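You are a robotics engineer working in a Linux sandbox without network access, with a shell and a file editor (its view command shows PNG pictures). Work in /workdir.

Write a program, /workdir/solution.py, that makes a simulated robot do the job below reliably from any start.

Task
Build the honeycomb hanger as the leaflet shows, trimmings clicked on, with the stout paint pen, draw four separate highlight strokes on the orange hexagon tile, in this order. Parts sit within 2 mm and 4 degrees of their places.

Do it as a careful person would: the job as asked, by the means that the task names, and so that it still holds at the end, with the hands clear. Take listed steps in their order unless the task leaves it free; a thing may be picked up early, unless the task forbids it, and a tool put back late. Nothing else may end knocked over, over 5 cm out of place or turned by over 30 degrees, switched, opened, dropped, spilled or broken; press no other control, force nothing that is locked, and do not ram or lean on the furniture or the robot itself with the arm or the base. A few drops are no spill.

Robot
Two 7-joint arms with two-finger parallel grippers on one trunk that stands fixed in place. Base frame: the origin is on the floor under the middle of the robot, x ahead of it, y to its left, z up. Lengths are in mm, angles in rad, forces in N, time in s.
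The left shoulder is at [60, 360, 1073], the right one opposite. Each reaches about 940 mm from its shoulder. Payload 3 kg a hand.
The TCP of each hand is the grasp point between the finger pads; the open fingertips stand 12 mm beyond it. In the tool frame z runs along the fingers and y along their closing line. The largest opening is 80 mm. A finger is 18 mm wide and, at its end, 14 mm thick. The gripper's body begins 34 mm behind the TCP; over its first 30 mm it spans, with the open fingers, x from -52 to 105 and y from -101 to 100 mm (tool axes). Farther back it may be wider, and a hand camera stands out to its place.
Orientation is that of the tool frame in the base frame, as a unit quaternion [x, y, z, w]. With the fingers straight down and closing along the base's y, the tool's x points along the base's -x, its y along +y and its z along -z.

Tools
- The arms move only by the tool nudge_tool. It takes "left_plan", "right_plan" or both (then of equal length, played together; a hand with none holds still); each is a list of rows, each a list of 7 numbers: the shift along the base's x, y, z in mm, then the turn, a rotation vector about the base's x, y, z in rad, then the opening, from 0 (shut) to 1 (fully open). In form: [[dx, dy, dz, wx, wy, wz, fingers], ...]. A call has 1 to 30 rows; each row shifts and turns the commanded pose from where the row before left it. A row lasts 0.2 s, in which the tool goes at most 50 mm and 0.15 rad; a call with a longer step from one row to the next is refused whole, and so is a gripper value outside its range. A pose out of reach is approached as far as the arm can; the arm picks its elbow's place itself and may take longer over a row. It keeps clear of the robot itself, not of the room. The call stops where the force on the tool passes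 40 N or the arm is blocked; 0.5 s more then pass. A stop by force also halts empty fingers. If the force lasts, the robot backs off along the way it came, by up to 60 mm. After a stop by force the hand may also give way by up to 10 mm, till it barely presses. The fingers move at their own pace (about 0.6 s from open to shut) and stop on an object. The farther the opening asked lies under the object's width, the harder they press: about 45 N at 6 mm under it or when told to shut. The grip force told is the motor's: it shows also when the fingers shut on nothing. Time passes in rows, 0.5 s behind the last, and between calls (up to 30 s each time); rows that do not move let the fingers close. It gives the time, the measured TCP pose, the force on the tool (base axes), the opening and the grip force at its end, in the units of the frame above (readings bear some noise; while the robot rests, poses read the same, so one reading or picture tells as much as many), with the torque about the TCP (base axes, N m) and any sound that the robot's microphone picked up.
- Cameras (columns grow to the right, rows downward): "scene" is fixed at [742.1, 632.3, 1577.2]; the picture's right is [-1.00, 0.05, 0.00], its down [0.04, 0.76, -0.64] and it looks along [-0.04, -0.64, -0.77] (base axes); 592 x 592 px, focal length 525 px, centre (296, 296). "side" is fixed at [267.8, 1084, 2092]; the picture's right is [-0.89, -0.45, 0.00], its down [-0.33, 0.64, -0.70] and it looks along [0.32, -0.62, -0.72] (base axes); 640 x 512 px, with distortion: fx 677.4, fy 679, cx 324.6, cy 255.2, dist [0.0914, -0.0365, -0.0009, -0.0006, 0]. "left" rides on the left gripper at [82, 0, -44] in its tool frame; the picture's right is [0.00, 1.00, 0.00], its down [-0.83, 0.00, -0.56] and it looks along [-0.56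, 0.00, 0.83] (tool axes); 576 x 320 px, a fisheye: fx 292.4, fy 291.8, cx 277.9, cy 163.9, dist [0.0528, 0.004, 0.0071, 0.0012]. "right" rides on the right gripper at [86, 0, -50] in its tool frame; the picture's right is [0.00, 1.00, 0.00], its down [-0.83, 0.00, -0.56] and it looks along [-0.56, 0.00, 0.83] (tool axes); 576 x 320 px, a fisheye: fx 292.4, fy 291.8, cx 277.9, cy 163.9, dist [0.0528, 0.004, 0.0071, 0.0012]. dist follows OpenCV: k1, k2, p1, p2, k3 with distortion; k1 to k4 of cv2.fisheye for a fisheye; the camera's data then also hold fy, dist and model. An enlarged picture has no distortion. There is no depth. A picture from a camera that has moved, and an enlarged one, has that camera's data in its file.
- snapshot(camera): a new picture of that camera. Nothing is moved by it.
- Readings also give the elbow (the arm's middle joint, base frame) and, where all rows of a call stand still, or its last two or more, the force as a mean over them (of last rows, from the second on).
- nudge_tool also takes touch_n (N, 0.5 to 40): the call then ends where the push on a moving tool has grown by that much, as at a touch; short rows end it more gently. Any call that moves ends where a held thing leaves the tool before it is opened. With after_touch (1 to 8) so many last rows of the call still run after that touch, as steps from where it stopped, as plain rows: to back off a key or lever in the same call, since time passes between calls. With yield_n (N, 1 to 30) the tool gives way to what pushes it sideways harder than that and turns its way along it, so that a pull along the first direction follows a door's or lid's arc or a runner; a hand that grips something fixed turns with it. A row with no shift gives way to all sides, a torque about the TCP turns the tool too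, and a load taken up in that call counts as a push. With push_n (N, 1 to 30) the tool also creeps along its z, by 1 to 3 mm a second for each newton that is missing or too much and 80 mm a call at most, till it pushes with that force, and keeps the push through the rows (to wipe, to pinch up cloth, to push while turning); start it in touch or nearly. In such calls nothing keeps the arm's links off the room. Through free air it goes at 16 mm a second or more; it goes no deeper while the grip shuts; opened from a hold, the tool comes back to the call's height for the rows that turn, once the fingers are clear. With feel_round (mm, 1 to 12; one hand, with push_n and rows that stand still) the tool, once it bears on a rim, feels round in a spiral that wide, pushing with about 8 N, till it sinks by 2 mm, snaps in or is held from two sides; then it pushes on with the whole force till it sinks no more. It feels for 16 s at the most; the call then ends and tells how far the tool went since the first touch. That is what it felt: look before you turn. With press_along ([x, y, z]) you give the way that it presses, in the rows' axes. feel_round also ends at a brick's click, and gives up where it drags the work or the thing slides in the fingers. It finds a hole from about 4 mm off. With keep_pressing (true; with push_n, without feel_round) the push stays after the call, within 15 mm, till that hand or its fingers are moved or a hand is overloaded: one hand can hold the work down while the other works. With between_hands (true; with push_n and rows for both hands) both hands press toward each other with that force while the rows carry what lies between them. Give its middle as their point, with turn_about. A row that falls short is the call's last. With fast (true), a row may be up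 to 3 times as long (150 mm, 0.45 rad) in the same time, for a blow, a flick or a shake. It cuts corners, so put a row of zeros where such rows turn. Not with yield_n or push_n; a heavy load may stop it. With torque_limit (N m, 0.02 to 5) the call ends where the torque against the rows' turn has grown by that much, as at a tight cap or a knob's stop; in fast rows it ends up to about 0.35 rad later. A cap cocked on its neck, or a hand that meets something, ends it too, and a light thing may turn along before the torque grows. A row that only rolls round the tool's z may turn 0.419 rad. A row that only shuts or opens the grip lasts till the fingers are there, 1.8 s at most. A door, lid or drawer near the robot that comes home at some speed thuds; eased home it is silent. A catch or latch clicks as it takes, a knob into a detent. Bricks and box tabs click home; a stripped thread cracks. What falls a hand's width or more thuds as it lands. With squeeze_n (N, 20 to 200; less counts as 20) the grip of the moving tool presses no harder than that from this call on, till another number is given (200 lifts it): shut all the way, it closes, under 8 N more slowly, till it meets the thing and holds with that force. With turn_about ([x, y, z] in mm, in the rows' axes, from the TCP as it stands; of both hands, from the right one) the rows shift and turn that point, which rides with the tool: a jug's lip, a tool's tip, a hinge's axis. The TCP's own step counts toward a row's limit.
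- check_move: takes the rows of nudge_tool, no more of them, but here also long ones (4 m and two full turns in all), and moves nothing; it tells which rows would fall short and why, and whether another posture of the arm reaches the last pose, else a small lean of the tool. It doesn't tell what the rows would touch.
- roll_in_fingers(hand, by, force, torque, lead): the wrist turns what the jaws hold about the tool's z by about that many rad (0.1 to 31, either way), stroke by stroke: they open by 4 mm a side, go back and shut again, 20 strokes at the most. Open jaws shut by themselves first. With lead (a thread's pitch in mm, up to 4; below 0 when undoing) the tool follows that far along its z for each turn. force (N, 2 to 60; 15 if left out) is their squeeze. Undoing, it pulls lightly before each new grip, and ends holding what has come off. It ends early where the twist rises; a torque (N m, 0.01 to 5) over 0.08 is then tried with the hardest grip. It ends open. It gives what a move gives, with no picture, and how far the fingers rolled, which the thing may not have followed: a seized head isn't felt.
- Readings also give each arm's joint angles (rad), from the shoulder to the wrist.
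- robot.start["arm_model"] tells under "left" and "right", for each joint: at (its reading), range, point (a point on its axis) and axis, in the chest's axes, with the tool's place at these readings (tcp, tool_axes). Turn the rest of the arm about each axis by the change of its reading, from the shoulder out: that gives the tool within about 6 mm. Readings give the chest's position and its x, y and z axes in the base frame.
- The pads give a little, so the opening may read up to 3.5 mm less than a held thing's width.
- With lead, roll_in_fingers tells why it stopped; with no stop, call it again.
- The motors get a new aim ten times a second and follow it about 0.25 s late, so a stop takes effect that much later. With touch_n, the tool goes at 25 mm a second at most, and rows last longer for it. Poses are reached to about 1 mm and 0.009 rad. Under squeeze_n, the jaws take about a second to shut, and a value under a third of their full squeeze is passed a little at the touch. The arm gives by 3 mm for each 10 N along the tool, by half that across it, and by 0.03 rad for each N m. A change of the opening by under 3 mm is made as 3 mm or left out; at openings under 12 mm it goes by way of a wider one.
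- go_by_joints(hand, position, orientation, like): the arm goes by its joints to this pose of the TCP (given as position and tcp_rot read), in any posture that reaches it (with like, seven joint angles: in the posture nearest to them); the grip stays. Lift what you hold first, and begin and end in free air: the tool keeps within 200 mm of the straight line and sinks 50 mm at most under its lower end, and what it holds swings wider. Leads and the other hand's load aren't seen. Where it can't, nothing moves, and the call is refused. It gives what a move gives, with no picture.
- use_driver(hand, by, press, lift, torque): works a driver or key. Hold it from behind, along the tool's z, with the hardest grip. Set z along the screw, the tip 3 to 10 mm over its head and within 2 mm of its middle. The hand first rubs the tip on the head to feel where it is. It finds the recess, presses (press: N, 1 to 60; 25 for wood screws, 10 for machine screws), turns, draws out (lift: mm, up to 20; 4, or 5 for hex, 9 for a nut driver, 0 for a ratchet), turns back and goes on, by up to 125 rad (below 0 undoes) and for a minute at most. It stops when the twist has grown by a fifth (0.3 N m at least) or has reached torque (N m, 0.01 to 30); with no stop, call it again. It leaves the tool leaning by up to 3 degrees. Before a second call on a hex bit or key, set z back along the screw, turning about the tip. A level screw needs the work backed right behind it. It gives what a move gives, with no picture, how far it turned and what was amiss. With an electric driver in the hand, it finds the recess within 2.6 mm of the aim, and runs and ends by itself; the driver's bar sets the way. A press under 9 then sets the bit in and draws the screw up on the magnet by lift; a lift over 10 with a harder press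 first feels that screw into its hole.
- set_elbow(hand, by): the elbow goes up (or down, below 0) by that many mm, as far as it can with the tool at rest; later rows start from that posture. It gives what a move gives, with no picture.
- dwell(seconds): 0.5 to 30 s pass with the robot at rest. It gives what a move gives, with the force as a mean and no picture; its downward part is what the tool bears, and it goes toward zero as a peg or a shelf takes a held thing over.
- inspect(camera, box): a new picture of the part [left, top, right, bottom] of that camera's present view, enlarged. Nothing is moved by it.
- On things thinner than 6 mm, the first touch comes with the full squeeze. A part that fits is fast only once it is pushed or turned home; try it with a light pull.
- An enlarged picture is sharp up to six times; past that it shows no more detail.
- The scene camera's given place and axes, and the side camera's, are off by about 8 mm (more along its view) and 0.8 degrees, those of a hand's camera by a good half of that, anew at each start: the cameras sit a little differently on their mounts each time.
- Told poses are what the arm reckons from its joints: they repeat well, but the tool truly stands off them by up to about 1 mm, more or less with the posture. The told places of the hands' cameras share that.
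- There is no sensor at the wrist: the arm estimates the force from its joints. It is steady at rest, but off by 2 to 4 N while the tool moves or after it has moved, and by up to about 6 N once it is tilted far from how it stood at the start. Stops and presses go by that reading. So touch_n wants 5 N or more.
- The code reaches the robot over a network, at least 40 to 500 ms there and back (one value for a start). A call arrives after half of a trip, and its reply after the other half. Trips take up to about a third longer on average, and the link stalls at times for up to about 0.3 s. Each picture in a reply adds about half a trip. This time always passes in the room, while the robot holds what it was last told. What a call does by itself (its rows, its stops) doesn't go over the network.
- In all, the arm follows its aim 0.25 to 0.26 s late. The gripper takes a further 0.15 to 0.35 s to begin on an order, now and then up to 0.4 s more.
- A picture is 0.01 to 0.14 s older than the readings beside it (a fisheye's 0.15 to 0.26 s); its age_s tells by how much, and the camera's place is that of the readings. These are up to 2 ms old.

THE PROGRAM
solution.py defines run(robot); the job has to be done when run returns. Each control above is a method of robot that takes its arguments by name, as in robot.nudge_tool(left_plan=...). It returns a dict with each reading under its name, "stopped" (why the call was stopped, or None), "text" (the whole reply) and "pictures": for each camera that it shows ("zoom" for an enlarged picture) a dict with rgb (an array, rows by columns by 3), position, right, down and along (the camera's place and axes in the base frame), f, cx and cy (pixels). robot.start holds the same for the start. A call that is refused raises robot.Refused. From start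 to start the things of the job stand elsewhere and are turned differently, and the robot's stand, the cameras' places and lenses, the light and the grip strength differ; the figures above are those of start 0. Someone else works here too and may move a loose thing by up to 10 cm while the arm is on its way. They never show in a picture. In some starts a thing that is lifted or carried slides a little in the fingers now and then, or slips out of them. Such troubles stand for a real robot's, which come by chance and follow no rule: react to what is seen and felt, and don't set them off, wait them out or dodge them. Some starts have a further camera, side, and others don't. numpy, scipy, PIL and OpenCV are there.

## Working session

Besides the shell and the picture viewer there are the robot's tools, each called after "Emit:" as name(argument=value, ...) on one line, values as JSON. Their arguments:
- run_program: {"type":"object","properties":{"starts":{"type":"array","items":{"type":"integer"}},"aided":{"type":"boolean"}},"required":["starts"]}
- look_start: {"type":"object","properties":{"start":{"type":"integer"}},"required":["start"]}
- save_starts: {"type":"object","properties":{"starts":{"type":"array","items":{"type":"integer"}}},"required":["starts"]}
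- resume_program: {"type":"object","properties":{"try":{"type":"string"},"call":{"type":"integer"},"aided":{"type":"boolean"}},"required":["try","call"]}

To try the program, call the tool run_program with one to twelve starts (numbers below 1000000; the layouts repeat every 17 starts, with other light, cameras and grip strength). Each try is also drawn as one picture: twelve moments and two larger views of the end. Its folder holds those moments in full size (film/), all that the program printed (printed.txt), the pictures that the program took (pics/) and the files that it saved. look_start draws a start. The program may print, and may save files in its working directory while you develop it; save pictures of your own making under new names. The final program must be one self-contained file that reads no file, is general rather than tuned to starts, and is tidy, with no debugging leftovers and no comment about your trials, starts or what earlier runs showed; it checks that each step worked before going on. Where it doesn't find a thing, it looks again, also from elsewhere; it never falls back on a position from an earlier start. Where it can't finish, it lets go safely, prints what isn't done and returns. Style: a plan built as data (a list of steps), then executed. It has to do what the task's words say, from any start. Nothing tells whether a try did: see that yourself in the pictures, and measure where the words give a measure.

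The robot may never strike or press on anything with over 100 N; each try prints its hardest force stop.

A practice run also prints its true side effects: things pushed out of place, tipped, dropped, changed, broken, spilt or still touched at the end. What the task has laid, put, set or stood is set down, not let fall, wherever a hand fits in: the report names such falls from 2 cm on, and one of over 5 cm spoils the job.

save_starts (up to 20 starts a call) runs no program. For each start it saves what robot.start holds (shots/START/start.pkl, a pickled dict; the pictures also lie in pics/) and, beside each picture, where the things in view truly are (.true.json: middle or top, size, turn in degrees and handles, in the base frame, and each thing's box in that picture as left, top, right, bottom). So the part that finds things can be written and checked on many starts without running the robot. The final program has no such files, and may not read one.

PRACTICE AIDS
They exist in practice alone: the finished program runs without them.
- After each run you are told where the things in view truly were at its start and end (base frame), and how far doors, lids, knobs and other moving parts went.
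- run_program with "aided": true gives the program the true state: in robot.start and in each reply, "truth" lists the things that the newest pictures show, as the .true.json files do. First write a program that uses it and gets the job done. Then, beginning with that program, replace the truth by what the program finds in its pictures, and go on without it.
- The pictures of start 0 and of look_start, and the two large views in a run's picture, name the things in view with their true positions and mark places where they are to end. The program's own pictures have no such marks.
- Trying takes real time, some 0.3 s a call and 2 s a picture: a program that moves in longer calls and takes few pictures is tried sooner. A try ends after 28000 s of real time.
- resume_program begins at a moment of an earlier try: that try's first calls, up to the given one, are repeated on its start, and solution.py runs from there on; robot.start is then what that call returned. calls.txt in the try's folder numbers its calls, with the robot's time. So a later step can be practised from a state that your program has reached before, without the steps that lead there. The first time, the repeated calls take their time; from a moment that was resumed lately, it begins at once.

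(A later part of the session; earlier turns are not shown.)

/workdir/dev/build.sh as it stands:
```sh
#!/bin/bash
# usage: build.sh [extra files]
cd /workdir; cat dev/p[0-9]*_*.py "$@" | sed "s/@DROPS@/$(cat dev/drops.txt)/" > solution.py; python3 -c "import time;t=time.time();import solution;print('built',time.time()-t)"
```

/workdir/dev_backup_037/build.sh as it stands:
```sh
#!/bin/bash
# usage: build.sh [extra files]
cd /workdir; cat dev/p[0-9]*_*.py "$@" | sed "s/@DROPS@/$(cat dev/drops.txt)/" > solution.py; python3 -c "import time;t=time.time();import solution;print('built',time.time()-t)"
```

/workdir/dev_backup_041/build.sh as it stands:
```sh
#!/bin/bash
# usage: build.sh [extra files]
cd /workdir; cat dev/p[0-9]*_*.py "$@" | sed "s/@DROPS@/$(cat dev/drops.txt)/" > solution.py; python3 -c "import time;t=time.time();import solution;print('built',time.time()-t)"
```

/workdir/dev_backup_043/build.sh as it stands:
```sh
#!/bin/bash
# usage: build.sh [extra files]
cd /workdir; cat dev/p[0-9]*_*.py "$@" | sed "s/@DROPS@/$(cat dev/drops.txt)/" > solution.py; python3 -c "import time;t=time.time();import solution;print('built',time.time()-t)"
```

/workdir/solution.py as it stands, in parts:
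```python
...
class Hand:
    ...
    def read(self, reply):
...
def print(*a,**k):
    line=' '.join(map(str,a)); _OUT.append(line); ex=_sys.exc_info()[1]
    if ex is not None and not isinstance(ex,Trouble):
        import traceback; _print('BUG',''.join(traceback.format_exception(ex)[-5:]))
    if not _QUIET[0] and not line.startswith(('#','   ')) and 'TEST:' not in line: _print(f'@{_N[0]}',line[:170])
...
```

```bash
cd /workdir && cat dev/p5_bench.py
```

```text
# --------------------------------------------------------------------------- the table and what is on it

ROOM = 2.5                                  # the least distance that a finger or a load keeps from a thing
COSY, EASY, FARTHEST = 0.78, 0.88, 0.965    # the strain allowed where there is a choice, for fine work, and at all
LEAFLET_LEAN = 0.6                          # how far the leaflet leans back for each mm of its height
HOPELESS = 3000                             # the cost from which a move is not worth making


class Bench:
    """What is known of the table: its height and outline, the leaflet, and the poses of the things."""

    def __init__(self, height):
        self.height = height
        self.outline = self.sides = self.leaflet = None
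        self.at, self.mounted = {}, set()
        self.shunned = []       # the stances in which a hand has failed
        self.tabulated = None   # the things' discs, kept till one of them moves

    def lay_out(self, charts):
        """Takes the table's outline and the leaflet's lower edge from the charts."""
        bare = np.vstack([chart.points[::3, ::3][chart.bare[::3, ::3]] for chart in charts])[:, :2]
        rows = np.unique(bare[:, 0] // 20, return_inverse=True)[1]
        self.sides = [np.median(end(bare[:, 1], rows, np.arange(rows.max() + 1)))
                      for end in (ndimage.minimum, ndimage.maximum)]
        self.outline = ConvexHull(bare[(bare[:, 1] > self.sides[0]) & (bare[:, 1] < self.sides[1])]).equations
        paper = np.vstack([chart.points[chart.paper] for chart in charts])
        if len(paper) < 500:
            raise Trouble("the leaflet is not in view")
        y, column = np.unique(paper[:, 1] // 6 * 6 + 3, return_inverse=True)
        x = ndimage.minimum(paper[:, 0], column, np.arange(len(y)))
        lines = [(slope, offset) for slope in np.arange(-0.6, 0.61, 0.02) for offset in (x - slope * y)[::3]]
        slope, offset = max(lines, key=lambda line: np.sum(abs(x - line[0] * y - line[1]) < 5))
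        foot = y[abs(x - slope * y - offset) < 9]
        middle = (foot.min() + foot.max()) / 2
        self.leaflet = (pose(offset + slope * middle, middle, self.height, -np.arctan(slope)),
                        np.ptp(foot) / 2 * np.hypot(1, slope))

    def askew(self, name, T=None):
        """Whether a thing lies tipped or on top of others, as after a fall."""
        T = self.at[name] if T is None else T
        if name == "pen":
            return lean_of(T) > 10 * DEG
        return name not in self.mounted and (lean_of(T) > 5 * DEG or name in SEATS and T[2, 3] > self.height + 4)

    def group(self, name):
        """The thing and all that moves with it."""
        riders = {"frame": self.mounted, "stand": {"pen"}}.get(name, set())
        return {name} | {rider for rider in riders if rider in self.at and not self.askew(rider)}

    def put(self, name, T):
        if name == "frame":
            self.at.update({part: T @ SEATS[part] for part in self.mounted})
        if name == "stand" and name in self.at and "pen" in self.group(name):
            self.at["pen"] = T @ inv(self.at["stand"]) @ self.at["pen"]
        self.at[name], self.tabulated = T, None

    def fasten(self, name):
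        self.mounted = self.mounted | {name}
        self.put(name, self.seat(name))

    def unfasten(self, name):
        self.mounted = self.mounted - {name}

    def forget(self, *names):
        self.at, self.tabulated = {name: T for name, T in self.at.items() if name not in names}, None

    def supposing(self, name, T):
        """The bench as it would be with a thing at that pose."""
        other = copy.copy(self)
        other.at = dict(self.at)
        other.put(name, T)
        return other

    def seat(self, name):
        return self.at["frame"] @ SEATS[name]

    def footprint(self, name):
        """A thing with its riders as (x, y, lowest z, radius)."""
        return np.vstack([KINDS[n].discs(self.at[n])[:, :4] for n in self.group(name)])

    def covered(self):
        """The discs (x, y, radius) of the table on which things stand."""
        return np.vstack([self.footprint(name) for name in self.at] + [np.zeros((0, 4))])[:, [0, 1, 3]]

    def on_table(self, balls):
        return np.all(balls[:, :2] @ self.outline[:, :2].T + self.outline[:, 2] + balls[:, 3:] < 0)

    def distances(self, balls, skip=()):
        """How far the balls keep from each thing that reaches up to them, from the leaflet and the room."""
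        if self.tabulated is None:
            self.tabulated = {name: KINDS[name].discs(T) for name, T in self.at.items()}
        found = {}
        for name, discs in self.tabulated.items():
            low = balls[balls[:, 2] < discs[:, 4].max() + 1]
            if name not in skip and len(low):
                apart = cdist(low[:, :2], discs[:, :2]) - low[:, 3:] - discs[:, 3]
                found[name] = np.where(low[:, 2:3] < discs[:, 4] + 1, apart, np.inf).min()
        foot, half_width = self.leaflet
        behind, along, above = apply(inv(foot), balls[:, :3]).T
        found["leaflet"] = np.min(np.maximum(LEAFLET_LEAN * above - behind, abs(along) - half_width) - balls[:, 3]) - 8
        inside = np.minimum(balls[:, 1] - self.sides[0], self.sides[1] - balls[:, 1]) - balls[:, 3] + 35
        found["room"] = np.min(inside[above < 280], initial=np.inf)
        if balls[:, 2].min() < self.height - 3:
            found["table"] = 0.0
        return found

    def in_the_way(self, balls, skip=(), room=ROOM):
        return {name for name, distance in self.distances(balls, skip).items() if distance < room}

    def neared(self, name, balls):
        """What a thing would come too close to on a way, given as its footprints from the first one on."""
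        before = self.distances(balls[:len(self.footprint(name))], self.group(name))
        return {other for other, distance in self.distances(balls, self.group(name)).items()
                if distance < min(ROOM, before.get(other, np.inf) - 1)}


class Hold(NamedTuple):
    """A grip that a hand can take, with what it costs and what is in its way."""

    cost: float
    hand: Hand
    grip: Grip
    stance: np.ndarray
    blockers: set


class Move(NamedTuple):
    """A thing is to be taken like this and shifted to the goal, lifted by that much."""

    name: str
    hold: Hold
    goal: np.ndarray
    lift: float


class Push(NamedTuple):
    """A thing is to be pushed by the shut fingertips as they go from one stance to the other."""

    name: str
    hand: Hand
    start: np.ndarray
    end: np.ndarray


class Planner:
    """Chooses hands, grips, places and ways for the things as they stand on a bench."""

    TILTS = {"frame": (0, 12, 20), "stand": (0, 15, 30, 42), "pen": (0, 15, 30, 42),
             "part": (0, 12, 20, -12, -22, -30, -37, -44)}

    def __init__(self, hands, bench):
        self.hands, self.bench = hands, bench

    def supposing(self, name, T):
        return Planner(self.hands, self.bench.supposing(name, T))

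    def holds(self, name, choice, T=None, strain=FARTHEST):
        """The grips of that choice that a hand reaches, the best first."""
        T, holds = self.bench.at[name] if T is None else T, []
        own = self.bench.group(name) - (set(PEGS) if name == "frame" else set())
        for hand, grip in itertools.product(self.hands, choice):
            stance = hand.wound(grip.stance(T))
            if hand.strain(stance) < strain:
                apart = self.bench.distances(hand.balls(stance, grip.gap()), own)
                failures = sum(norm((stance - failed) * [1, 1, 0, 40, 40]) < 12 for failed in self.bench.shunned)
                cost = (300 * max(0, hand.strain(stance) - 0.7) + 8 * abs(hand.wrist_turn(stance))
                        + 3 * max(0, 15 - min(apart.values())) + 90 * abs(grip.tilt - grip.pitch(T))
                        + (80 + 8 * grip.tips) * grip.rough + 150 * failures)
                holds.append(Hold(cost, hand, grip, stance, {n for n in apart if apart[n] < ROOM}))
        return sorted(holds, key=lambda hold: hold.cost)

    def handles(self, name):
        """The holds by which a thing can be shifted."""
        kind, T, tilts = KINDS[name], self.bench.at[name], self.TILTS.get(name, self.TILTS["part"])
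        choice = frame_handles(self.bench.mounted) if name == "frame" else kind.handles
        if name == "stand" and "pen" not in self.bench.group(name):
            choice = kind.pinches
        if self.bench.askew(name):
            rises = [(grip, abs(grip.across(T)[2])) for grip in kind.pinches]
            choice = [grip for grip, rise in rises
                      if rise < 0.3 and grip.tips + rise * grip.width / 2 < kind.height - 3.5]
            if lean_of(T) > 150 * DEG:      # a thing on its back rolls over most easily about its longest line
                choice = [grip for grip in choice if grip.width > 0.95 * max(other.width for other in choice)]
            tilts = self.TILTS["part"]
        choice = [grip._replace(tilt=tilt * DEG) for grip in choice for tilt in tilts]
        return self.holds(name, [grip for grip in choice if grip.rough or abs(grip.tilt - grip.pitch(T)) < 100 * DEG])

    def placings(self, name):
        """The free holds on a part just over its seat."""
        holds = self.holds(name, KINDS[name].grips, self.bench.seat(name) @ pose(z=2), EASY)
        return [hold for hold in holds if not hold.blockers]

    def mounting(self, name, strain=0.94):
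        """The best pair of holds to take a part and put it on its seat in one go, or None."""
        period, placings = KINDS[name].period, self.placings(name) if lean_of(self.bench.at[name]) < 5 * DEG else []
        pairs = [(pick, place) for pick in self.holds(name, KINDS[name].grips, strain=strain) if not pick.blockers
                 for place in placings if place.hand is pick.hand
                 and (not period or abs(wrap(pick.grip.heading - place.grip.heading, period)) < 0.01)]
        return min(pairs, key=lambda p: p[0].cost + p[1].cost + 12 * abs(p[0].stance[3] - p[1].stance[3]), default=None)

    def sweep(self, hand, stances, gap, load=None, strain=FARTHEST):
        """The balls of the hand and those of its load (name, pose in the hand) along a way; None if out of reach."""
        way = [stances[0], *between(stances, 14, 0.14)]
        if max(hand.strain(stance) for stance in way) > strain + 0.01:
            return None
        carried = [np.zeros((0, 4))]
        if load:
            name, held = load
            carried = [self.bench.supposing(name, tool_pose(stance) @ held).footprint(name) for stance in way]
        return np.vstack([hand.balls(stance, gap) for stance in way]), np.vstack(carried)

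    def route(self, hand, start, goal, heights, gap, load=None):
        """Stances from start to goal: up to one of the heights, across, if need be by a detour, and down.

        A load stays over the table and goes round other things rather than over them.
        """
        start, goal = hand.wound(start), hand.wound(goal)
        vias = [(start[:2] + goal[:2]) / 2, *box(range(480, 840, 30), hand.sign * np.arange(-180, 520, 35), [0])[:, :2]]
        radius, things = KINDS[load[0]].radius if load else 0, self.bench.covered()

        def toll(a, b):
            over = (cdist(np.linspace(a, b, 25), things[:, :2]) - things[:, 2]).min(1) < radius + 8 if load else 0
            return norm(b - a) * (1 + 6 * np.mean(over))

        vias = [via for via in vias if not load or self.bench.on_table(np.r_[via, 0, radius + 25][None])]
        vias.sort(key=lambda via: toll(start[:2], via) + toll(via, goal[:2]))
        for height, via in itertools.product(heights, vias[:40:1 if load else 2] + vias[40:200:8]):
            up, over = (at_height(s, max(height, s[2])) for s in (start, goal))
            share = (norm(via - up[:2]) + 1) / (norm(via - up[:2]) + norm(via - over[:2]) + 2)
            way = [up, hand.wound(np.r_[via, (up + share * (over - up))[2:]]), over]
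            swept = self.sweep(hand, way, gap, load, max(FARTHEST, hand.strain(start), hand.strain(goal)))
            if swept and not self.bench.in_the_way(np.vstack(swept)):
                return way + [goal]
        raise Trouble("no free way for the hand")

    def shifting(self, name, hold, goal, lift):
        """What is in the way of a straight shift of a thing, and the balls that it sweeps."""
        ends = [hold.stance, hold.hand.wound(hold.grip.landing(self.bench.at[name], goal))]
        stances = [at_height(end, max(ends[0][2], ends[1][2]) + lift) for end in ends]
        held = inv(tool_pose(hold.stance)) @ self.bench.at[name]
        swept = self.sweep(hold.hand, stances, hold.grip.gap(), (name, held))
        if not swept:
            return {"reach"}, None
        hand = np.vstack([swept[0], *(hold.hand.balls(end, hold.grip.gap()) for end in ends)])
        load = swept[1] + [0, 0, 0, 4]
        blockers = self.bench.in_the_way(hand, self.bench.group(name)) | self.bench.neared(name, load)
        return blockers, np.vstack([hand, load])

    def goals(self, name, xs, ys, turns, per_turn, tipped=False):
        """Poses on a grid, at rest or tipped as the thing is, each with how far it would have to go."""
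        T, kind = self.bench.at[name], KINDS[name]
        here = kind.middle(T)[:2]
        attitude = pose(yaw=yaw_of(T)) @ (PEN_LYING if name == "pen" else np.eye(4))
        if tipped:
            attitude = pose(*-here, -kind.lowest(T)) @ T
        goals = [(norm(here - (x, y)) + per_turn * abs(turn), pose(x, y, self.bench.height, turn) @ attitude)
                 for x, y, turn in box(xs, ys, np.array(turns) * DEG)]
        return sorted(goals, key=lambda goal: goal[0])

    def places(self, name, tipped=False):
        """The poses to which a thing may be shifted, the nearest first."""
        T = self.bench.at[name]
        if name == "stand":
            # Dragged by its pen, the stand turns till a corner leads; along its diagonals it keeps its turn.
            goals = [T @ pose(*far * unit((corner + aside) * DEG))
                     for far in range(40, 300, 20) for aside in (0, -12, 12) for corner in range(45, 360, 90)]
        else:
            grid = range(560, 860, 25), range(-500, 501, 25), (0, -45, 45, -90, 90)
            goals = [goal for _, goal in self.goals(name, *grid, 50, tipped)]
        return [goal for goal in goals if any(norm(goal[:2, 3] - hand.shoulder[:2]) < 780 for hand in self.hands)]

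    def shift_to(self, name, goals, suits=lambda goal: True):
        """A move that takes a thing to the first of these goals that is free and suits, or None."""
        T, askew = self.bench.at[name], self.bench.askew(name)
        holds = [hold for hold in self.handles(name) if not hold.blockers]
        margin = [0, 0, 0, -20 if name == "frame" else 15]
        for goal in goals if holds else ():
            there = self.bench.supposing(name, goal)
            footprint = there.footprint(name)
            if there.in_the_way(footprint, there.group(name), 18) or not there.on_table(footprint + margin):
                continue
            able = [hold for hold in holds[:60] if hold.hand.strain(hold.grip.landing(T, goal)) < FARTHEST
                    and (not askew or hold.grip.rights(T, goal))][:8]
            if able and suits(goal):
                for lift, hold in itertools.product((32, 48) if askew else (0, 30), able):
                    barred = lift and not askew and (hold.grip.rough or name in ("stand", "frame"))
                    if not (barred or self.shifting(name, hold, goal, lift)[0]):
                        return Move(name, hold, goal, lift)
        return None

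    def handy(self, name):
        """Whether a hand can take a thing firmly and with ease."""
        if self.bench.askew(name):
            return name == "pen" and self.standing_up(COSY) is not None
        return any(not hold.blockers for hold in self.holds(name, KINDS[name].grips, strain=COSY))

    def shift_aside(self, name, balls=None, frame=None, ready=True):
        """A move that takes a thing clear of the balls, to where it is handy or even ready for mounting."""
        final = self if frame is None else self.supposing("frame", frame)

        def suits(goal):
            there = final.supposing(name, goal)
            if balls is not None and there.bench.in_the_way(balls, room=15) & there.bench.group(name):
                return False
            return there.mounting(name, COSY) is not None if ready and name in SEATS else there.handy(name)

        return self.shift_to(name, self.places(name), suits)

    def shift_tipped(self, name):
        """A move that takes a tipped part, as it lies, to where a hand can stand it up."""

        def suits(goal):
            upright = pose(*KINDS[name].middle(goal)[:2], self.bench.height, yaw_of(goal))
            return any(not hold.blockers and hold.grip.rights(goal, upright)
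                       and max(map(hold.hand.strain, (hold.stance, hold.grip.landing(goal, upright)))) < EASY
                       for hold in self.supposing(name, goal).handles(name))

        return self.shift_to(name, self.places(name, tipped=True), suits)

    def way_for(self, name):
        """The next move towards getting a part mounted that can't be mounted from where it lies."""
        move = self.shift_aside(name) or (None if self.handy(name) else self.shift_aside(name, ready=False))
        if move is None and name in SEATS and self.bench.askew(name):
            move = self.shift_tipped(name)
        loose = set(self.bench.at) - self.bench.group("frame") - {name}
        blocked = [(hold.cost + 200 * len(movers) + 200 * ("stand" in movers), hold, movers)
                   for hold in self.handles(name) if hold.blockers and hold.blockers <= loose
                   for movers in [sorted({"stand" if n == "pen" else n for n in hold.blockers})]]
        for _, hold, movers in sorted(blocked, key=lambda entry: entry[0])[:4]:
            if move is None:
                inward = np.r_[70 * unit(hold.hand.bearing(hold.stance)), 0, 0, 0]
                balls = np.vstack([hold.hand.balls(hold.stance - k * inward, hold.grip.gap()) for k in range(3)])
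                move = self.shift_aside(movers[0], balls) or self.shift_aside(movers[0], balls, ready=False)
        return move or self.frame_away(name) or self.pushing(name)

    def frame_away(self, name):
        """A move that draws the frame back from a thing which lies too close to it for the fingers, or None."""

        def hindered(F):
            holds = self.supposing("frame", F).handles(name)
            return sum(not hold.blockers.isdisjoint(self.bench.group("frame")) for hold in holds)

        def frees(F):
            return hindered(F) < before / 2

        T, steps = self.bench.at["frame"], np.arange(-90, 91, 15)
        before = hindered(T)
        if not before or KINDS[name].lowest(self.bench.at[name]) > self.bench.height + 4:
            return None
        goals = [F for _, F in self.goals("frame", T[0, 3] + steps, T[1, 3] + steps, (0, -15, 15, -30, 30), 150)]
        return (self.shift_to("frame", goals, lambda F: self.supposing("frame", F).workable() and frees(F))
                or self.shift_to("frame", goals, frees))

    def pushing(self, name):
        """The shortest push that gives the fingers more room round a thing, or None."""
        T = self.bench.at[name]
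        before = sum(not hold.blockers for hold in self.handles(name))
        for far, side in itertools.product(range(15, 91, 15), np.arange(0, 360, 15) * DEG):
            goals = [pose(*gone * unit(side)) @ T for gone in range(0, far + 1, 5)]
            lane = np.vstack([self.bench.supposing(name, goal).footprint(name) for goal in goals]) + [0, 0, 4, -2]
            if self.bench.neared(name, lane) or not self.bench.on_table(lane):
                continue
            push = self.push_along(name, side, far)
            if push and sum(not hold.blockers for hold in self.supposing(name, goals[-1]).handles(name)) > before + 2:
                return push
        return None

    def push_along(self, name, side, far):
        """A push on the middle of a thing towards that side, as low as the fingertips get; or None."""
        T, kind, way = self.bench.at[name], KINDS[name], unit(side)
        middle, discs = kind.middle(T)[:2], kind.discs(T)
        met = discs[abs((discs[:, :2] - middle) @ unit(side + 90 * DEG)) < discs[:, 3] + FINGER_WIDTH / 2]
        behind = middle + way * (np.min((met[:, :2] - middle) @ way - met[:, 3]) - 18)
        if any(norm(behind - failed[:2]) < 6 for failed in self.bench.shunned):
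            return None
        heights = np.arange(max(met[:, 2].min(), self.bench.height) + 3, met[:, 4].max() - 3, 1.5)
        for z, tilt, heading, hand in itertools.product(heights, (0, 20), (0, 180, 90, 270), self.hands):
            start = hand.wound(Grip(heading * DEG, 0, 0, tilt=tilt * DEG).stance(pose(*behind, z, side)))
            end = hand.wound(start + np.r_[(far + 7) * way, 0, 0, 0])
            swept = self.sweep(hand, [start, end], 0)
            if swept and not (self.bench.in_the_way(swept[0], {name}) or self.bench.in_the_way(hand.balls(start, 0))):
                return Push(name, hand, start, end)
        return None

    def stowing(self, hand, tilt, strain=FARTHEST):
        """The best hold on the pen in its stand for a hand that is tilted against it by that much, or None."""
        choice = [grip._replace(tilt=tilt) for grip in KINDS["pen"].grips]
        holds = [hold for hold in self.holds("pen", choice, self.bench.at["stand"] @ pose(z=PEN_FOOT), strain)
                 if hold.hand is hand and not hold.blockers]
        return min(holds, key=lambda hold: hold.cost - 70 * tilt * np.cos(hold.stance[3] - hand.bearing(hold.stance)),
                   default=None)

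    def standing_up(self, strain=EASY):
        """The best hold on the fallen pen with which it can be stood in its stand, or None."""
        for hold in self.handles("pen"):
            tilt = hold.grip.tilt - hold.grip.pitch(self.bench.at["pen"])
            fits = hold.grip.tips == PEN_TIPS and -71 * DEG < tilt < 56 * DEG and hold.hand.strain(hold.stance) < strain
            if fits and not hold.blockers and self.stowing(hold.hand, tilt):
                return hold
        return None

    def drawing(self):
        """The best pair of holds to take the pen and to draw with it on the orange tile, or None."""
        stowed = self.supposing("pen", self.bench.at["stand"] @ pose(z=PEN_FOOT)) if self.bench.askew("pen") else self
        picks = {(hold.hand, hold.grip.tilt): hold for hold in stowed.handles("pen")[::-1] if not hold.blockers}
        choice = [Grip(side * 90 * DEG, 2 * PEN_RADIUS, PEN_TIPS, tilt=tilt * DEG)
                  for side in (1, -1) for tilt in self.TILTS["pen"]]
        pairs = [(picks[hold.hand, hold.grip.tilt], hold)
                 for hold in self.holds("pen", choice, self.bench.seat("orange") @ pose(0, -8, TILE_HEIGHT), 0.92)
                 if (hold.hand, hold.grip.tilt) in picks and not hold.blockers]
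        return min(pairs, key=lambda pair: pair[0].cost + pair[1].cost, default=None)

    def workable(self):
        """Whether all the work that is left can be done with the frame where it is."""
        left = set(SEATS) - self.bench.mounted
        return all(self.placings(name) for name in left) and self.drawing() is not None

    def frame_move(self):
        """The next move towards a frame that the hands can work on; None if they can."""
        bench, loose = self.bench, set(SEATS) - self.bench.mounted

        def handovers(F):
            """About how many shifts the loose parts would need with the frame at that pose."""
            count = 0
            for name in loose:
                places = np.array([(F @ SEATS[name])[:2, 3], bench.at[name][:2, 3]])
                away = [norm(places - hand.shoulder[:2]) for hand in self.hands]
                count += min((1 * (part > 785) + 1 * (part > 880) for seat, part in away if seat < 768), default=99)
            return count

        turns = (0, -12, 12, -25, 25, -50, 50, -75, 75)
        goals = self.goals("frame", range(620, 800, 15), range(-160, 161, 20), turns, 200)
        goals = sorted(((cost + 40 + 120 * handovers(F), F) for cost, F in goals), key=lambda goal: goal[0])
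        least = 120 * handovers(bench.at["frame"]) if self.workable() else HOPELESS
        best, obstacles, lane = None, [], None
        holds = [hold for hold in self.handles("frame") if hold.blockers <= loose]
        for cost, F in goals:
            if cost >= least:
                break
            there = self.supposing("frame", F)
            footprint = there.bench.footprint("frame")
            crowding = there.bench.in_the_way(footprint, bench.group("frame"), 14)
            if cost + 170 * len(crowding) >= least or not crowding <= loose or not bench.on_table(footprint):
                continue
            there.bench.forget(*crowding)
            for hold in holds[:10] if there.workable() else ():
                blockers, swept = self.shifting("frame", hold, F, 0)
                total = cost + 0.3 * hold.cost + 170 * len(blockers | crowding)
                if blockers <= loose and total < least:
                    least, best = total, Move("frame", hold, F, 0)
                    obstacles, lane = sorted(blockers | crowding), np.vstack([swept, footprint])
        if least >= HOPELESS:
            raise Trouble("there is no place for the frame that the hands reach")
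        if not obstacles:
            return best
        moves = (self.shift_aside(name, lane, best.goal, ready) for ready in (True, False) for name in obstacles)
        move = next((move for move in moves if move), None)
        if move is None:
            raise Trouble("the frame's way can't be cleared")
        return move
```

```bash
cd /workdir && sed -n 1,280p dev/p7_job.py
```

```text
# --------------------------------------------------------------------------- the work

LIFTS = (42.0, 62.0, 92.0, 150.0)   # heights above the table at which a load may be carried, the lowest first
# Where a hole is tried for its peg, along and across the line of sight; the camera judges distance least well.
PEG_SEARCH = [(0, 0), (0, 0), (1.3, 0), (-1.3, 0), (0, 1.2), (0, -1.2), (2.5, 0), (-2.5, 0)]
PRESSES = ((32, 1.0), (40, 1.0), (40, 2.5))     # the force and the step of each press on a trimming
# The strokes run along the orange tile's x; they lie at these y.
STROKES, STROKE_LENGTH = (4.0, -4.0, -12.0, -20.0), 25.0
NIB_DEPTHS = (1.6, 2.4, 3.2, 3.2)   # how far past its touch the pen is aimed; the arm's give turns that into a push


class Load:
    """A thing in a hand: its pose in the tool's axes, and the stance in which it was taken."""

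    def __init__(self, name, hold, T):
        self.name, self.hand, self.grip, self.origin = name, hold.hand, hold.grip, hold.hand.stance
        self.held = inv(self.hand.tool) @ T
        self.width = self.gap = self.hand.gap
        self.tries = 0          # how often the hand has tried to get rid of it

    def pose(self):
        return self.hand.tool @ self.held

    def shape(self):
        squeezed = self.name == "bow" and self.gap < 13
        return bow_shape(round(self.gap + 1, 1) / 16) if squeezed else KINDS[self.name].shape

    def gone(self):
        """Whether the fingers have closed on nothing."""
        if abs(self.hand.gap - self.gap) > 0.4 or "left the tool" in str(self.hand.stopped):
            self.hand.settle_grip()
            self.gap = self.hand.gap
        return self.gap < min(0.5 * self.width, 6)

    def stance_at(self, point, stance):
        """A stance with this one's heading and tilt that brings the thing to the point."""
        return stance + np.r_[point - (tool_pose(stance) @ self.held)[:3, 3], 0, 0]

    def stance_for(self, T):
        """The stance that brings the thing to this pose, upright as far as the hand can make it."""
        return self.stance_at(T[:3, 3], self.hand.wound(stance_of(T @ inv(self.held))))


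class Job(Scout):
    """The actions that the plan is made of."""

    def __init__(self, robot):
        super().__init__(robot)
        self.placed = {}        # for each part, the hand and the stance that put it on its seat
        self.clicked = set()
        self.begun = set()      # the strokes that the pen has started on
        self.stand_trail = []   # the places from which the pen's stand was shifted

    # ----- taking and shifting

    def find_again(self, hand, name):
        """Looks for a thing that is not where it was thought to be."""
        if not (name in self.fallen and self.sight_fallen(hand, name, KINDS[name].middle(self.bench.at[name]))):
            self.search({"stand" if name == "pen" and name not in self.fallen else name})

    def take(self, name, hold):
        """Grips a thing, looking at it on the way.  Tells whether it still lay as the hold was meant for."""
        hand, grip, stance = hold.hand, hold.grip, hold.stance
        askew = self.bench.askew(name)
        self.travel(hand, raised(stance, HOVER), grip.gap())
        for height, shift in ((HOVER, 14), (0, 5)):
            if not self.sight(hand, name, shift, 0.25):
                if askew and not height:
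                    break
                self.find_again(hand, name)
                return False
            T = self.bench.at[name]
            stance = hand.wound(grip.stance(T))
            stance[2] += max(0, self.bench.height - 0.5 - KINDS[name].lowest(T))
            blockers = self.bench.in_the_way(hand.balls(stance, grip.gap()), self.bench.group(name), 0)
            unforeseen = blockers - hold.blockers or askew != self.bench.askew(name)
            if norm(stance[:2] - hold.stance[:2]) > 10 or height and unforeseen:
                return False
            if height:
                self.follow(hand, raised(stance, 30))
            if height or norm(stance[:2] - hand.tool[:2, 3]) > 1.5 or abs(stance[3] - hand.stance[3]) > 2 * DEG:
                arrived = hand.move(stance, step=4, rest=3, touch_n=10)
                if not arrived and norm(hand.tool[:3, 3] - stance[:3]) > (5 if askew else 2.5):
                    self.bench.shunned.append(stance)
                    raise Trouble(f"the fingers do not get down to the {KINDS[name].title}")
        hand.grip(0)
        loosely = grip.rough or askew or name == "bow"
        if not (6 < hand.gap < grip.gap() - 3 if loosely else -3.5 < hand.gap - grip.width < 2):
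            self.bench.shunned.append(stance)
            self.let_go(hand, grip.gap())
            raise Trouble(f"the fingers did not close on the {KINDS[name].title}")
        return True

    def let_go(self, hand, gap):
        hand.grip(gap)
        self.load = None
        self.follow(hand, raised(hand.stance, 10), raised(hand.stance, HOVER), step=15, rest=3)

    def shift(self, move):
        """Slides a thing over the table, or lifts it a little on the way, and sees where it ends."""
        name, hand, grip = move.name, move.hold.hand, move.hold.grip
        if not self.take(name, move.hold):
            return
        load, askew = Load(name, move.hold, self.bench.at[name]), self.bench.askew(name)
        goal = hand.wound(grip.landing(self.bench.at[name], move.goal))
        if not askew:
            goal[2] = load.origin[2]
        top = max(goal[2], load.origin[2]) + move.lift + 0.5
        if not hand.move(at_height(load.origin, top), at_height(goal, top), step=15):
            goal = at_height(hand.stance, goal[2])
        if move.lift and not load.gone():
            hand.move(raised(goal, -4), step=3, touch_n=8)
        elif not load.gone():
            hand.move(goal, step=4, rest=2)
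        if KINDS[name].tumbles and (grip.rough or load.gone()):
            self.fallen.add(name)
        T = load.pose()
        self.bench.put(name, T if askew else pose(*T[:2, 3], self.bench.height, yaw_of(T)))
        self.lost.add(name)
        self.let_go(hand, grip.gap())
        turn = np.pi if grip.rough or name == "stand" else 0.3
        if askew or load.gap < 6 or not self.sight(hand, name, 25 if grip.rough else 12, turn):
            self.find_again(hand, name)
        self.lost.discard(name)

    def push(self, name, hand, start, end):
        """Pushes a thing along with the shut fingertips, and sees where it ends."""
        expected = KINDS[name].middle(self.bench.at[name])
        self.travel(hand, raised(start, HOVER), FULL_GAP)
        if not self.sight(hand, name, 14, 0.25):
            return self.find_again(hand, name)
        if norm(KINDS[name].middle(self.bench.at[name]) - expected) > 4:
            return
        self.bench.shunned.append(start)
        self.fallen.add(name)
        self.follow(hand, raised(start, 25), gap=0, rest=5)
        if hand.move(start, step=3, touch_n=8):
            hand.move(end, step=3, touch_n=10)
        self.follow(hand, raised(hand.stance, HOVER), step=15, rest=3)
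        self.sight(hand, "frame", 14, 0.15)
        self.search({name})

    def make_way(self, move):
        """Pushes or shifts a thing, and remembers from where if it is the pen's stand."""
        if isinstance(move, Push):
            return self.push(*move)
        if move.name == "stand":
            self.stand_trail.append(self.bench.at["stand"])
        self.shift(move)

    def bring_frame(self):
        """Slides the frame to where the hands can work on it, first clearing its way."""
        for _ in range(10):
            move = self.planner.frame_move()
            if move is None:
                return
            self.make_way(move)
            if move.name == "frame" and norm(self.bench.at["frame"][:2, 3] - move.goal[:2, 3]) < 10:
                return
        raise Trouble("the frame could not be brought within reach")

    def fetch(self, name):
        """Takes a part so that it can be mounted, first shifting what it takes.  Gives the stance for placing it."""
        for _ in range(14):
            if not self.bench.askew(name) and not self.planner.placings(name):
                self.bring_frame()
            pair = self.planner.mounting(name)
            if pair is None:
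                move = self.planner.way_for(name)
                if move is None:
                    break
                self.make_way(move)
            elif self.take(name, pair[0]):
                self.take_up(name, pair[0])
                return pair[1].stance
        self.lost.add(name)
        raise Trouble(f"the {KINDS[name].title} could not be taken")

    def take_up(self, name, hold):
        self.load = Load(name, hold, self.bench.at[name])
        self.bench.forget(name)
        self.fallen.discard(name)
        self.measure_load()

    def check_load(self):
        if self.load.gone():
            raise Trouble(f"the {KINDS[self.load.name].title} slipped out of the fingers")

    def measure_load(self):
        """Finds how the load sits in the fingers, where it may have slid."""
        self.check_load()
        load = self.load
        view = self.picture(load.hand, load.name, load.pose(), 6)
        found = self.fit(load.hand, load.name, load.pose(), 4, 0.15, (0.7, 0.02), view)
        for slide in (0, 10, 20, 28) if load.name == "pen" else (0,):
            if found.quality < 0.78:
                loose = self.fit(load.hand, load.name, load.pose() @ pose(z=-slide), 8, 0.3, (8, 0.15), view)
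                found = max(found, loose, key=BY_QUALITY)
        if found.quality < CONVINCING:
            raise Trouble(f"the {KINDS[load.name].title} does not sit right in the fingers")
        load.held = inv(load.hand.tool) @ found.pose

    def carry(self, goal):
        """Brings the load to the goal, as low over the table as it can go."""
        load, hand = self.load, self.load.hand
        ground = hand.stance[2] - load.pose()[2, 3] + self.bench.height
        way = self.planner.route(hand, hand.stance, goal, ground + np.array(LIFTS), load.gap, (load.name, load.held))
        self.follow(hand, *way, step=20, rest=3)

    def approach(self, hand, stance):
        """Comes down on a stance in stages, each of which makes up for the miss of the one before."""
        for height, step in ((6, 2.5), (3, 1.5), (0, 1.5)):
            self.follow(hand, raised(stance, height), step=step, rest=2)

    def lower(self, hand, stance, force, step=1.2):
        """Goes down towards a stance till it meets that force.  Gives how far above the stance it stays."""
        deepest = raised(stance, -3 - 0.7 * force)
        hand.move(deepest, step=max(step, norm(deepest[:3] - hand.stance[:3]) / (MOST_ROWS - 1)), touch_n=force)
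        if self.load:
            self.check_load()
        return hand.tool[2, 3] - stance[2]

    # ----- mounting

    def sight_frame(self, hand, name):
        """Looks at the frame round a part's seat."""
        view = hand.look(apply(self.bench.seat(name), ring(75, 0)))
        if not (self.sight(hand, "frame", 5, 0.05, view=view) or self.sight(hand, "frame", 25, 0.3)):
            self.lost.add("frame")
            raise Trouble("the frame is not where it was")

    def line_up(self):
        """Looks at the load and the frame.  Gives the stance that puts the load on its seat."""
        load = self.load
        self.measure_load()
        self.sight_frame(load.hand, load.name)
        seat, period = self.bench.seat(load.name), KINDS[load.name].period
        turn = wrap(yaw_of(seat) - yaw_of(load.pose()), period) if period else 0
        return load.stance_for(pose(*seat[:3, 3], yaw_of(load.pose()) + turn))

    def thread(self):
        """Slips the load over its peg and down to its seat.  Gives the stance of the seat."""
        load, hand = self.load, self.load.hand
        peg = PEG_TOP - SEATS[load.name][2, 3]
        for tried, offset in enumerate(PEG_SEARCH):
            goal = self.line_up()
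            goal[:2] += apply(pose(yaw=goal[3]), [*offset, 0])[:2]
            self.approach(hand, raised(goal, peg + 2.5))
            if self.lower(hand, goal, 8) < (2.2 if load.name in POCKETS and not tried else 3.3):
                return goal
            self.follow(hand, at_height(hand.stance, goal[2] + peg + 11), step=5, rest=3)
        raise Trouble(f"the {KINDS[load.name].title} does not go onto its peg")

    def place(self, name):
        """Fetches a part and leaves it on its peg; a trimming is pushed as hard as the grip allows."""
        placing = self.fetch(name)
        hand, gap, clicks = self.load.hand, self.load.grip.gap(), self.load.hand.clicks
        self.carry(raised(placing, PEG_TOP + 9 - SEATS[name][2, 3]))
        goal = self.thread()
        if name in PEGS and hand.clicks == clicks:
            self.lower(hand, goal, 15, step=0.6)
        if name in PEGS and hand.clicks > clicks:
            self.clicked.add(name)
        self.bench.fasten(name)
        self.placed[name] = (hand, goal)
        self.let_go(hand, gap)

    def seated(self, name, turn):
        """Looks, if need be from other sides too, whether a part sits on its seat and within that turn."""
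        kind = KINDS[name]
        proud = 1.5 if name in PEGS and name not in self.clicked else 0
        other_sides = [(hold.hand, hold.stance) for hold in self.planner.placings(name)[:2]]
        for hand, stance in [self.placed[name]] + other_sides:
            self.hover(hand, stance)
            self.sight_frame(hand, name)
            seat = self.bench.seat(name) @ pose(z=proud)
            found = self.fit(hand, name, seat, 4, 0.15, (0.6, 0.03))
            miss = inv(seat) @ found.pose
```

```bash
cd /workdir && sed -n 281,540p dev/p7_job.py
```

```text
            in_place = norm(miss[:2, 3]) < 2 and abs(miss[2, 3]) < 2.5 and lean_of(miss) < 4 * DEG
            in_line = not kind.period or abs(wrap(yaw_of(miss), kind.period)) < turn
            if found.quality > CONVINCING and in_place and in_line:
                return True
            if found.quality > 0.9 and name not in self.clicked:
                break
        return False

    def hover(self, hand, stance):
        if norm(hand.stance[:3] - raised(stance, HOVER)[:3]) > 15 or abs(hand.stance[3] - stance[3]) > 0.2:
            self.travel(hand, raised(stance, HOVER), 40)

    def press_home(self, name):
        """Presses on the top of a trimming with the shut fingers till it clicks."""
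        hand, stance = self.placed[name]
        for force, step in PRESSES:
            clicks = hand.clicks
            self.hover(hand, stance)
            top = np.r_[apply(self.bench.seat(name), [0, 0, KINDS[name].height + FINGERTIP]), stance[3], 0]
            self.follow(hand, raised(top, 20), gap=0, rest=5)
            self.follow(hand, raised(top, 5), step=5)
            self.lower(hand, top, force, step)
            if hand.clicks > clicks:
                self.clicked.add(name)
            self.follow(hand, raised(top, 20), step=5)
            self.follow(hand, raised(stance, HOVER), gap=40, rest=4)
            if name in self.clicked:
                return
            self.sight_frame(hand, name)
        raise Trouble(f"the {KINDS[name].title} does not click")

    def mount(self, name):
        """Puts a part on its seat, clicks it home if it is a trimming, and sees that it sits right."""
        if name not in self.bench.mounted:
            self.place(name)
        if name not in self.clicked and not self.seated(name, 2.5 * DEG):
            self.bench.unfasten(name)
            self.fallen.add(name)
            if not self.sight(self.placed[name][0], name, 6, 0.3):
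                self.lost.add(name)
            raise Trouble(f"the {KINDS[name].title} does not sit right on its peg")
        if name in PEGS:
            if name not in self.clicked:
                self.press_home(name)
            if not self.seated(name, 4.5 * DEG):
                raise Trouble(f"the {KINDS[name].title} clicked on, but is not seen in its place")

    # ----- drawing

    def fetch_pen(self):
        """Takes the pen out of its stand and carries it to the orange tile."""
        for _ in range(6):
            pair = self.planner.drawing()
            if pair is None:
                self.bring_frame()
            elif self.take("pen", pair[0]):
                hand = pair[0].hand
                self.take_up("pen", pair[0])
                self.follow(hand, raised(hand.stance, STAND_HEIGHT + 14 - PEN_FOOT), step=10, rest=3)
                self.check_pen()
                self.carry(raised(pair[1].stance, 36))
                return self.check_pen()
        raise Trouble("the pen could not be taken")

    def check_pen(self):
        """Finds how the pen sits in the fingers.  It can slide far, and has to be taken anew then."""
        self.measure_load()
        if norm(self.load.held[:3, 3]) > PEN_TIPS + FINGERTIP + 9:
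            raise Trouble("the pen has slid in the fingers")

    def nib_stance(self, x, y):
        """The stance that brings the nib to a point of the orange tile's face."""
        point = apply(self.bench.at["orange"], [x, y, TILE_HEIGHT])
        return self.load.stance_for(pose(*point, yaw_of(self.load.pose())))

    def view_tile(self):
        """Holds the pen where it hides none of the strokes, and looks at it and at the orange tile."""
        hand = self.load.hand
        stance = raised(self.nib_stance(0, 8 if unit(hand.stance[3]) @ self.bench.at["orange"][:2, 1] > 0 else -24), 24)
        self.follow(hand, at_height(hand.stance, stance[2]), stance, step=10, rest=3)
        self.check_pen()
        self.sight_frame(hand, "orange")
        view = self.picture(hand, "orange", self.bench.at["orange"], 4)
        found = self.fit(hand, "orange", self.bench.at["orange"], 4, 0.1, view=view)
        if found.quality < CONVINCING:
            raise Trouble("the orange tile is not seen on its seat")
        self.bench.put("orange", levelled(found.pose))
        return view

    def painted(self, view, y):
        """Whether the tile shows white along a stroke."""
        strip = box(np.linspace(-0.38, 0.38, 40) * STROKE_LENGTH, y + np.linspace(-2.5, 2.5, 21), [TILE_HEIGHT])
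        rgb = view.sample(view.rgb, view.pixels(apply(self.bench.at["orange"], strip).reshape(40, 21, 3)))
        return np.mean(np.any(rgb[..., 2] > 0.55 * rgb[..., 0], axis=1)) > 0.8

    def draw(self, y):
        """Draws a stroke on the orange tile, pressing harder till it shows."""
        if self.load is None:
            self.return_pen()
            self.fetch_pen()
            if self.painted(self.view_tile(), y) and y in self.begun:
                return
        hand = self.load.hand
        for depth in NIB_DEPTHS:
            start, end = (self.nib_stance(side * STROKE_LENGTH / 2, y) for side in (-1, 1))
            self.follow(hand, at_height(start, hand.stance[2]), raised(start, 12), step=10)
            self.approach(hand, raised(start, 3))
            touch = self.lower(hand, start, 5, step=0.6)
            if abs(touch) < 2.5:
                self.begun.add(y)
                hand.move(raised(start, touch - depth), raised(start, touch - depth), raised(end, touch - depth),
                          raised(end, touch - depth), raised(end, touch + 8), step=1.5)
                self.check_load()
            if self.painted(self.view_tile(), y) and y in self.begun:
                return
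        raise Trouble("the pen leaves no stroke")

    def pick_up_pen(self):
        """Takes the fallen pen so that it can be stood up, first shifting it if need be."""
        for _ in range(10):
            hold = self.planner.standing_up()
            if hold is None:
                move = self.planner.way_for("pen")
                if move is None:
                    break
                self.make_way(move)
            elif self.take("pen", hold):
                return self.take_up("pen", hold)
        self.lost.add("pen")
        raise Trouble("the fallen pen could not be picked up")

    def return_pen(self):
        """Stands the pen in its stand, from the hand or from where it fell."""
        if self.load is None and self.bench.askew("pen"):
            self.pick_up_pen()
        if self.load is None:
            return
        load, hand = self.load, self.load.hand
        clear = STAND_HEIGHT + 2 - PEN_FOOT
        for _ in range(5):
            hold = self.planner.stowing(hand, np.arctan2(-load.held[0, 2], -load.held[2, 2]))
            if hold is None:
                break
            self.carry(load.stance_at(apply(self.bench.at["stand"], [0, 0, STAND_HEIGHT + 26]), hold.stance))
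            self.measure_load()
            if not self.sight(hand, "stand", 14, 0.25):
                self.search({"stand"})
                continue
            goal = load.stance_for(pose(*apply(self.bench.at["stand"], [0, 0, PEN_FOOT]), yaw_of(load.pose())))
            self.approach(hand, raised(goal, clear))
            if self.lower(hand, goal, 8, step=2) < 5:
                self.bench.put("pen", load.pose())
                self.let_go(hand, load.grip.gap())
                if self.sight(hand, "pen", 5, 0):
                    return
                self.lost.add("stand")
                raise Trouble("the pen is not seen in its stand")
            self.follow(hand, raised(goal, clear + 14), step=5, rest=3)
        raise Trouble("the pen does not go into its stand")

    def restore_stand(self):
        """Slides the pen's stand back the way it came, if it had to make way."""
        spots = sorted(box(range(-15, 16, 15), range(-15, 16, 15), [0]), key=norm)
        for _ in range(3 * len(self.stand_trail)):
            while self.stand_trail and norm(self.bench.at["stand"][:2, 3] - self.stand_trail[-1][:2, 3]) < 25:
                self.stand_trail.pop()
            goals = [pose(*spot) @ home for home in self.stand_trail[-1:] for spot in spots]
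            move = self.planner.shift_to("stand", goals)
            if move is None:
                break
            self.shift(move)
        if self.stand_trail:
            raise Trouble("the pen stand could not be put back")

    # ----- troubles

    def set_down(self):
        """Puts the load back where it came from; if that keeps failing, on what is below it."""
        load, hand = self.load, self.load.hand
        load.tries += 1
        if load.name == "pen" and load.tries == 1:
            return self.return_pen()
        if load.tries < 4:
            self.carry(raised(load.origin, STAND_HEIGHT + 14 if load.name == "pen" else 20))
        self.lower(hand, at_height(hand.stance, load.origin[2]), 8, step=2)
        self.lose()
        self.let_go(hand, load.grip.gap())

    def lose(self):
        """Notes that the load is out of the hand, and has to be looked for."""
        self.bench.put(self.load.name, self.load.pose())
        self.lost.add(self.load.name)
        self.fallen.add(self.load.name)
        self.load = None

    def clear_hands(self):
        """Leaves both hands empty and well above the table."""
        if self.load and self.load.gone():
            print(f"the {KINDS[self.load.name].title} fell")
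            self.lose()
        elif self.load:
            self.set_down()
        for hand in self.hands:
            if hand.stance[2] < self.bench.height + TRAVEL - 5:
                self.follow(hand, at_height(hand.stance, self.bench.height + TRAVEL), step=15)

    def attempt(self, step):
        """Does a step.  After a trouble it clears the hands, finds again what may have moved, and tries anew."""
        troubles = []
        while len(troubles) < TRIES and all(troubles.count(trouble) < REPEATS for trouble in troubles):
            try:
                if troubles:
                    self.clear_hands()
                    self.search(self.lost, skip=len(troubles) - 1)
                step.action(self, *step.arguments)
                return True
            except Exception as trouble:    # a refused call or a fit that breaks down is a trouble like the others
                print(f"{step.text}: {trouble}")
                troubles.append(str(trouble))
        return False

    def withdraw(self):
        self.clear_hands()
        for hand in self.hands:
            self.park(hand)


# --------------------------------------------------------------------------- the plan

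class Step(NamedTuple):
    text: str
    action: Callable
    arguments: tuple = ()


TRIES, REPEATS = 12, 5      # a step is given up after so many troubles, or so many of the same one
PLAN = [
    Step("take the hands out of the view", Job.withdraw),
    Step("find the parts", Job.survey),
    Step("bring the frame within reach", Job.bring_frame),
    *(Step(f"lay the {KINDS[name].title} into the frame", Job.mount, (name,)) for name in ("orange", "white", "teal")),
    *(Step(f"click the {KINDS[name].title} on", Job.mount, (name,)) for name in ("bead", "sunflower", "bee", "bow")),
    *(Step(f"draw stroke {k}", Job.draw, (y,)) for k, y in enumerate(STROKES, 1)),
    Step("put the pen back", Job.return_pen),
    Step("put the pen stand back", Job.restore_stand),
]
LEAVE = Step("let go and clear the hands", Job.withdraw)


def run(robot):
    job = Job(robot)
    left = list(itertools.dropwhile(job.attempt, PLAN))
    if not job.attempt(LEAVE):
        left.append(LEAVE)
    print("not done: " + "; ".join(step.text for step in left) if left else "done")
```

```bash
cd /workdir && dev/build.sh && awk 'length>120' solution.py | wc -l && wc -l solution.py && (python3 -m pyflakes solution.py 2>&1 | head; true) && cat > tmp/unused.py <<'EOF'
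import ast,re,collections
src=open('/workdir/solution.py').read()
t=ast.parse(src)
names=set()
for n in ast.walk(t):
    if isinstance(n,(ast.FunctionDef,ast.ClassDef)): names.add(n.name)
    if isinstance(n,ast.Name) and isinstance(n.ctx,ast.Store): names.add(n.id)
    if isinstance(n,ast.Attribute) and isinstance(n.ctx,ast.Store): names.add(n.attr)
    if isinstance(n,ast.arg): names.add(n.arg)
    if isinstance(n,ast.alias): names.add(n.asname or n.name)
loads=collections.Counter()
for n in ast.walk(t):
    if isinstance(n,ast.Name) and isinstance(n.ctx,ast.Load): loads[n.id]+=1
    if isinstance(n,ast.Attribute) and isinstance(n.ctx,ast.Load): loads[n.attr]+=1
print([n for n in sorted(names) if not loads[n]])
# per function unused locals/args
for f in ast.walk(t):
    if isinstance(f,ast.FunctionDef):
        st={n.id for n in ast.walk(f) if isinstance(n,ast.Name) and isinstance(n.ctx,ast.Store)}|{a.arg for a in ast.walk(f.args) if isinstance(a,ast.arg)}
        ld={n.id for n in ast.walk(f) if isinstance(n,ast.Name) and isinstance(n.ctx,ast.Load)}
        u=st-ld-{'_','self'}
        if u: print(f.name,u)
EOF
python3 tmp/unused.py; grep -n -i -E "open\(|truth|aided|pickle|debug|todo|start [0-9]|trial|run [0-9]" solution.py; ls runs | tail -30
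```

```text
built 0.5263307094573975
0
2097 solution.py
python3.13: No module named pyflakes
['_', 'run']
039_start8
040_start5
041_start3
041_start6
042_start3
042_start6
043_start68
043_start69
043_start70
043_start71
043_start72
043_start73
043_start74
043_start75
043_start77
043_start78
043_start79
043_start80
044_start1001
044_start1002
044_start1003
044_start1004
044_start1005
044_start1006
044_start1007
044_start1008
044_start1009
044_start1010
044_start1011
044_start1012
```

```bash
cd /workdir && rm -rf dev_backup_045 && cp -r dev dev_backup_045 && cp solution.py dev_backup_045/solution_clean.py; ls runs/044_start1001 runs/044_start1001/film; ls runs/044_start1001/pics | head -20; ls runs/044_start1001/pics | wc -l; cat tmp/ends.py; df -h /workdir | tail -1; du -sh runs
```

```text
runs/044_start1001:
calls.txt
debug.txt
film
film.png
log.pkl
pics
printed.txt
solution.py
tape.pkl

runs/044_start1001/film:
00_0s.png
01_26s.png
02_52s.png
03_77s.png
04_106s.png
05_138s.png
06_177s.png
07_224s.png
08_282s.png
09_354s.png
10_439s.png
11_535s.png
000_left.json
000_left.png
000_right.json
000_right.png
000_scene.json
000_scene.png
000_side.json
000_side.png
005_zoom.json
005_zoom.png
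006_zoom.json
006_zoom.png
007_zoom.json
007_zoom.png
008_zoom.json
008_zoom.png
010_zoom.json
010_zoom.png
011_zoom.json
011_zoom.png
222
"""ends.py PREFIX...: the last view of the tile in each run, laid flat, side by side."""
from c2 import *
import sys
ims=[]
for d in sorted(sum((glob.glob('/workdir/runs/'+a+'*') for a in sys.argv[1:]),[])):
    run=os.path.basename(d); L,T=runlog(run); es=[e for e in L if e['tag'].startswith('picture<view_tile')]
    if not es: continue
    v,e=view_at(run,es[-1]['call']); P=e['pose']
    y,x=np.mgrid[36:-36:-.24,-36:36:.24]; im=v.sample(v.rgb,v.pixels(apply(P,np.dstack([x,y,0*x+14]))))[...,::-1].copy()
    cv2.putText(im,run[4:],(3,14),0,.5,(255,0,0),2); ims.append(im)
save(ims,4 if len(ims)>6 else 3)
/dev/vda        252G  8.5G   73G  11% /
6.9G	runs
```

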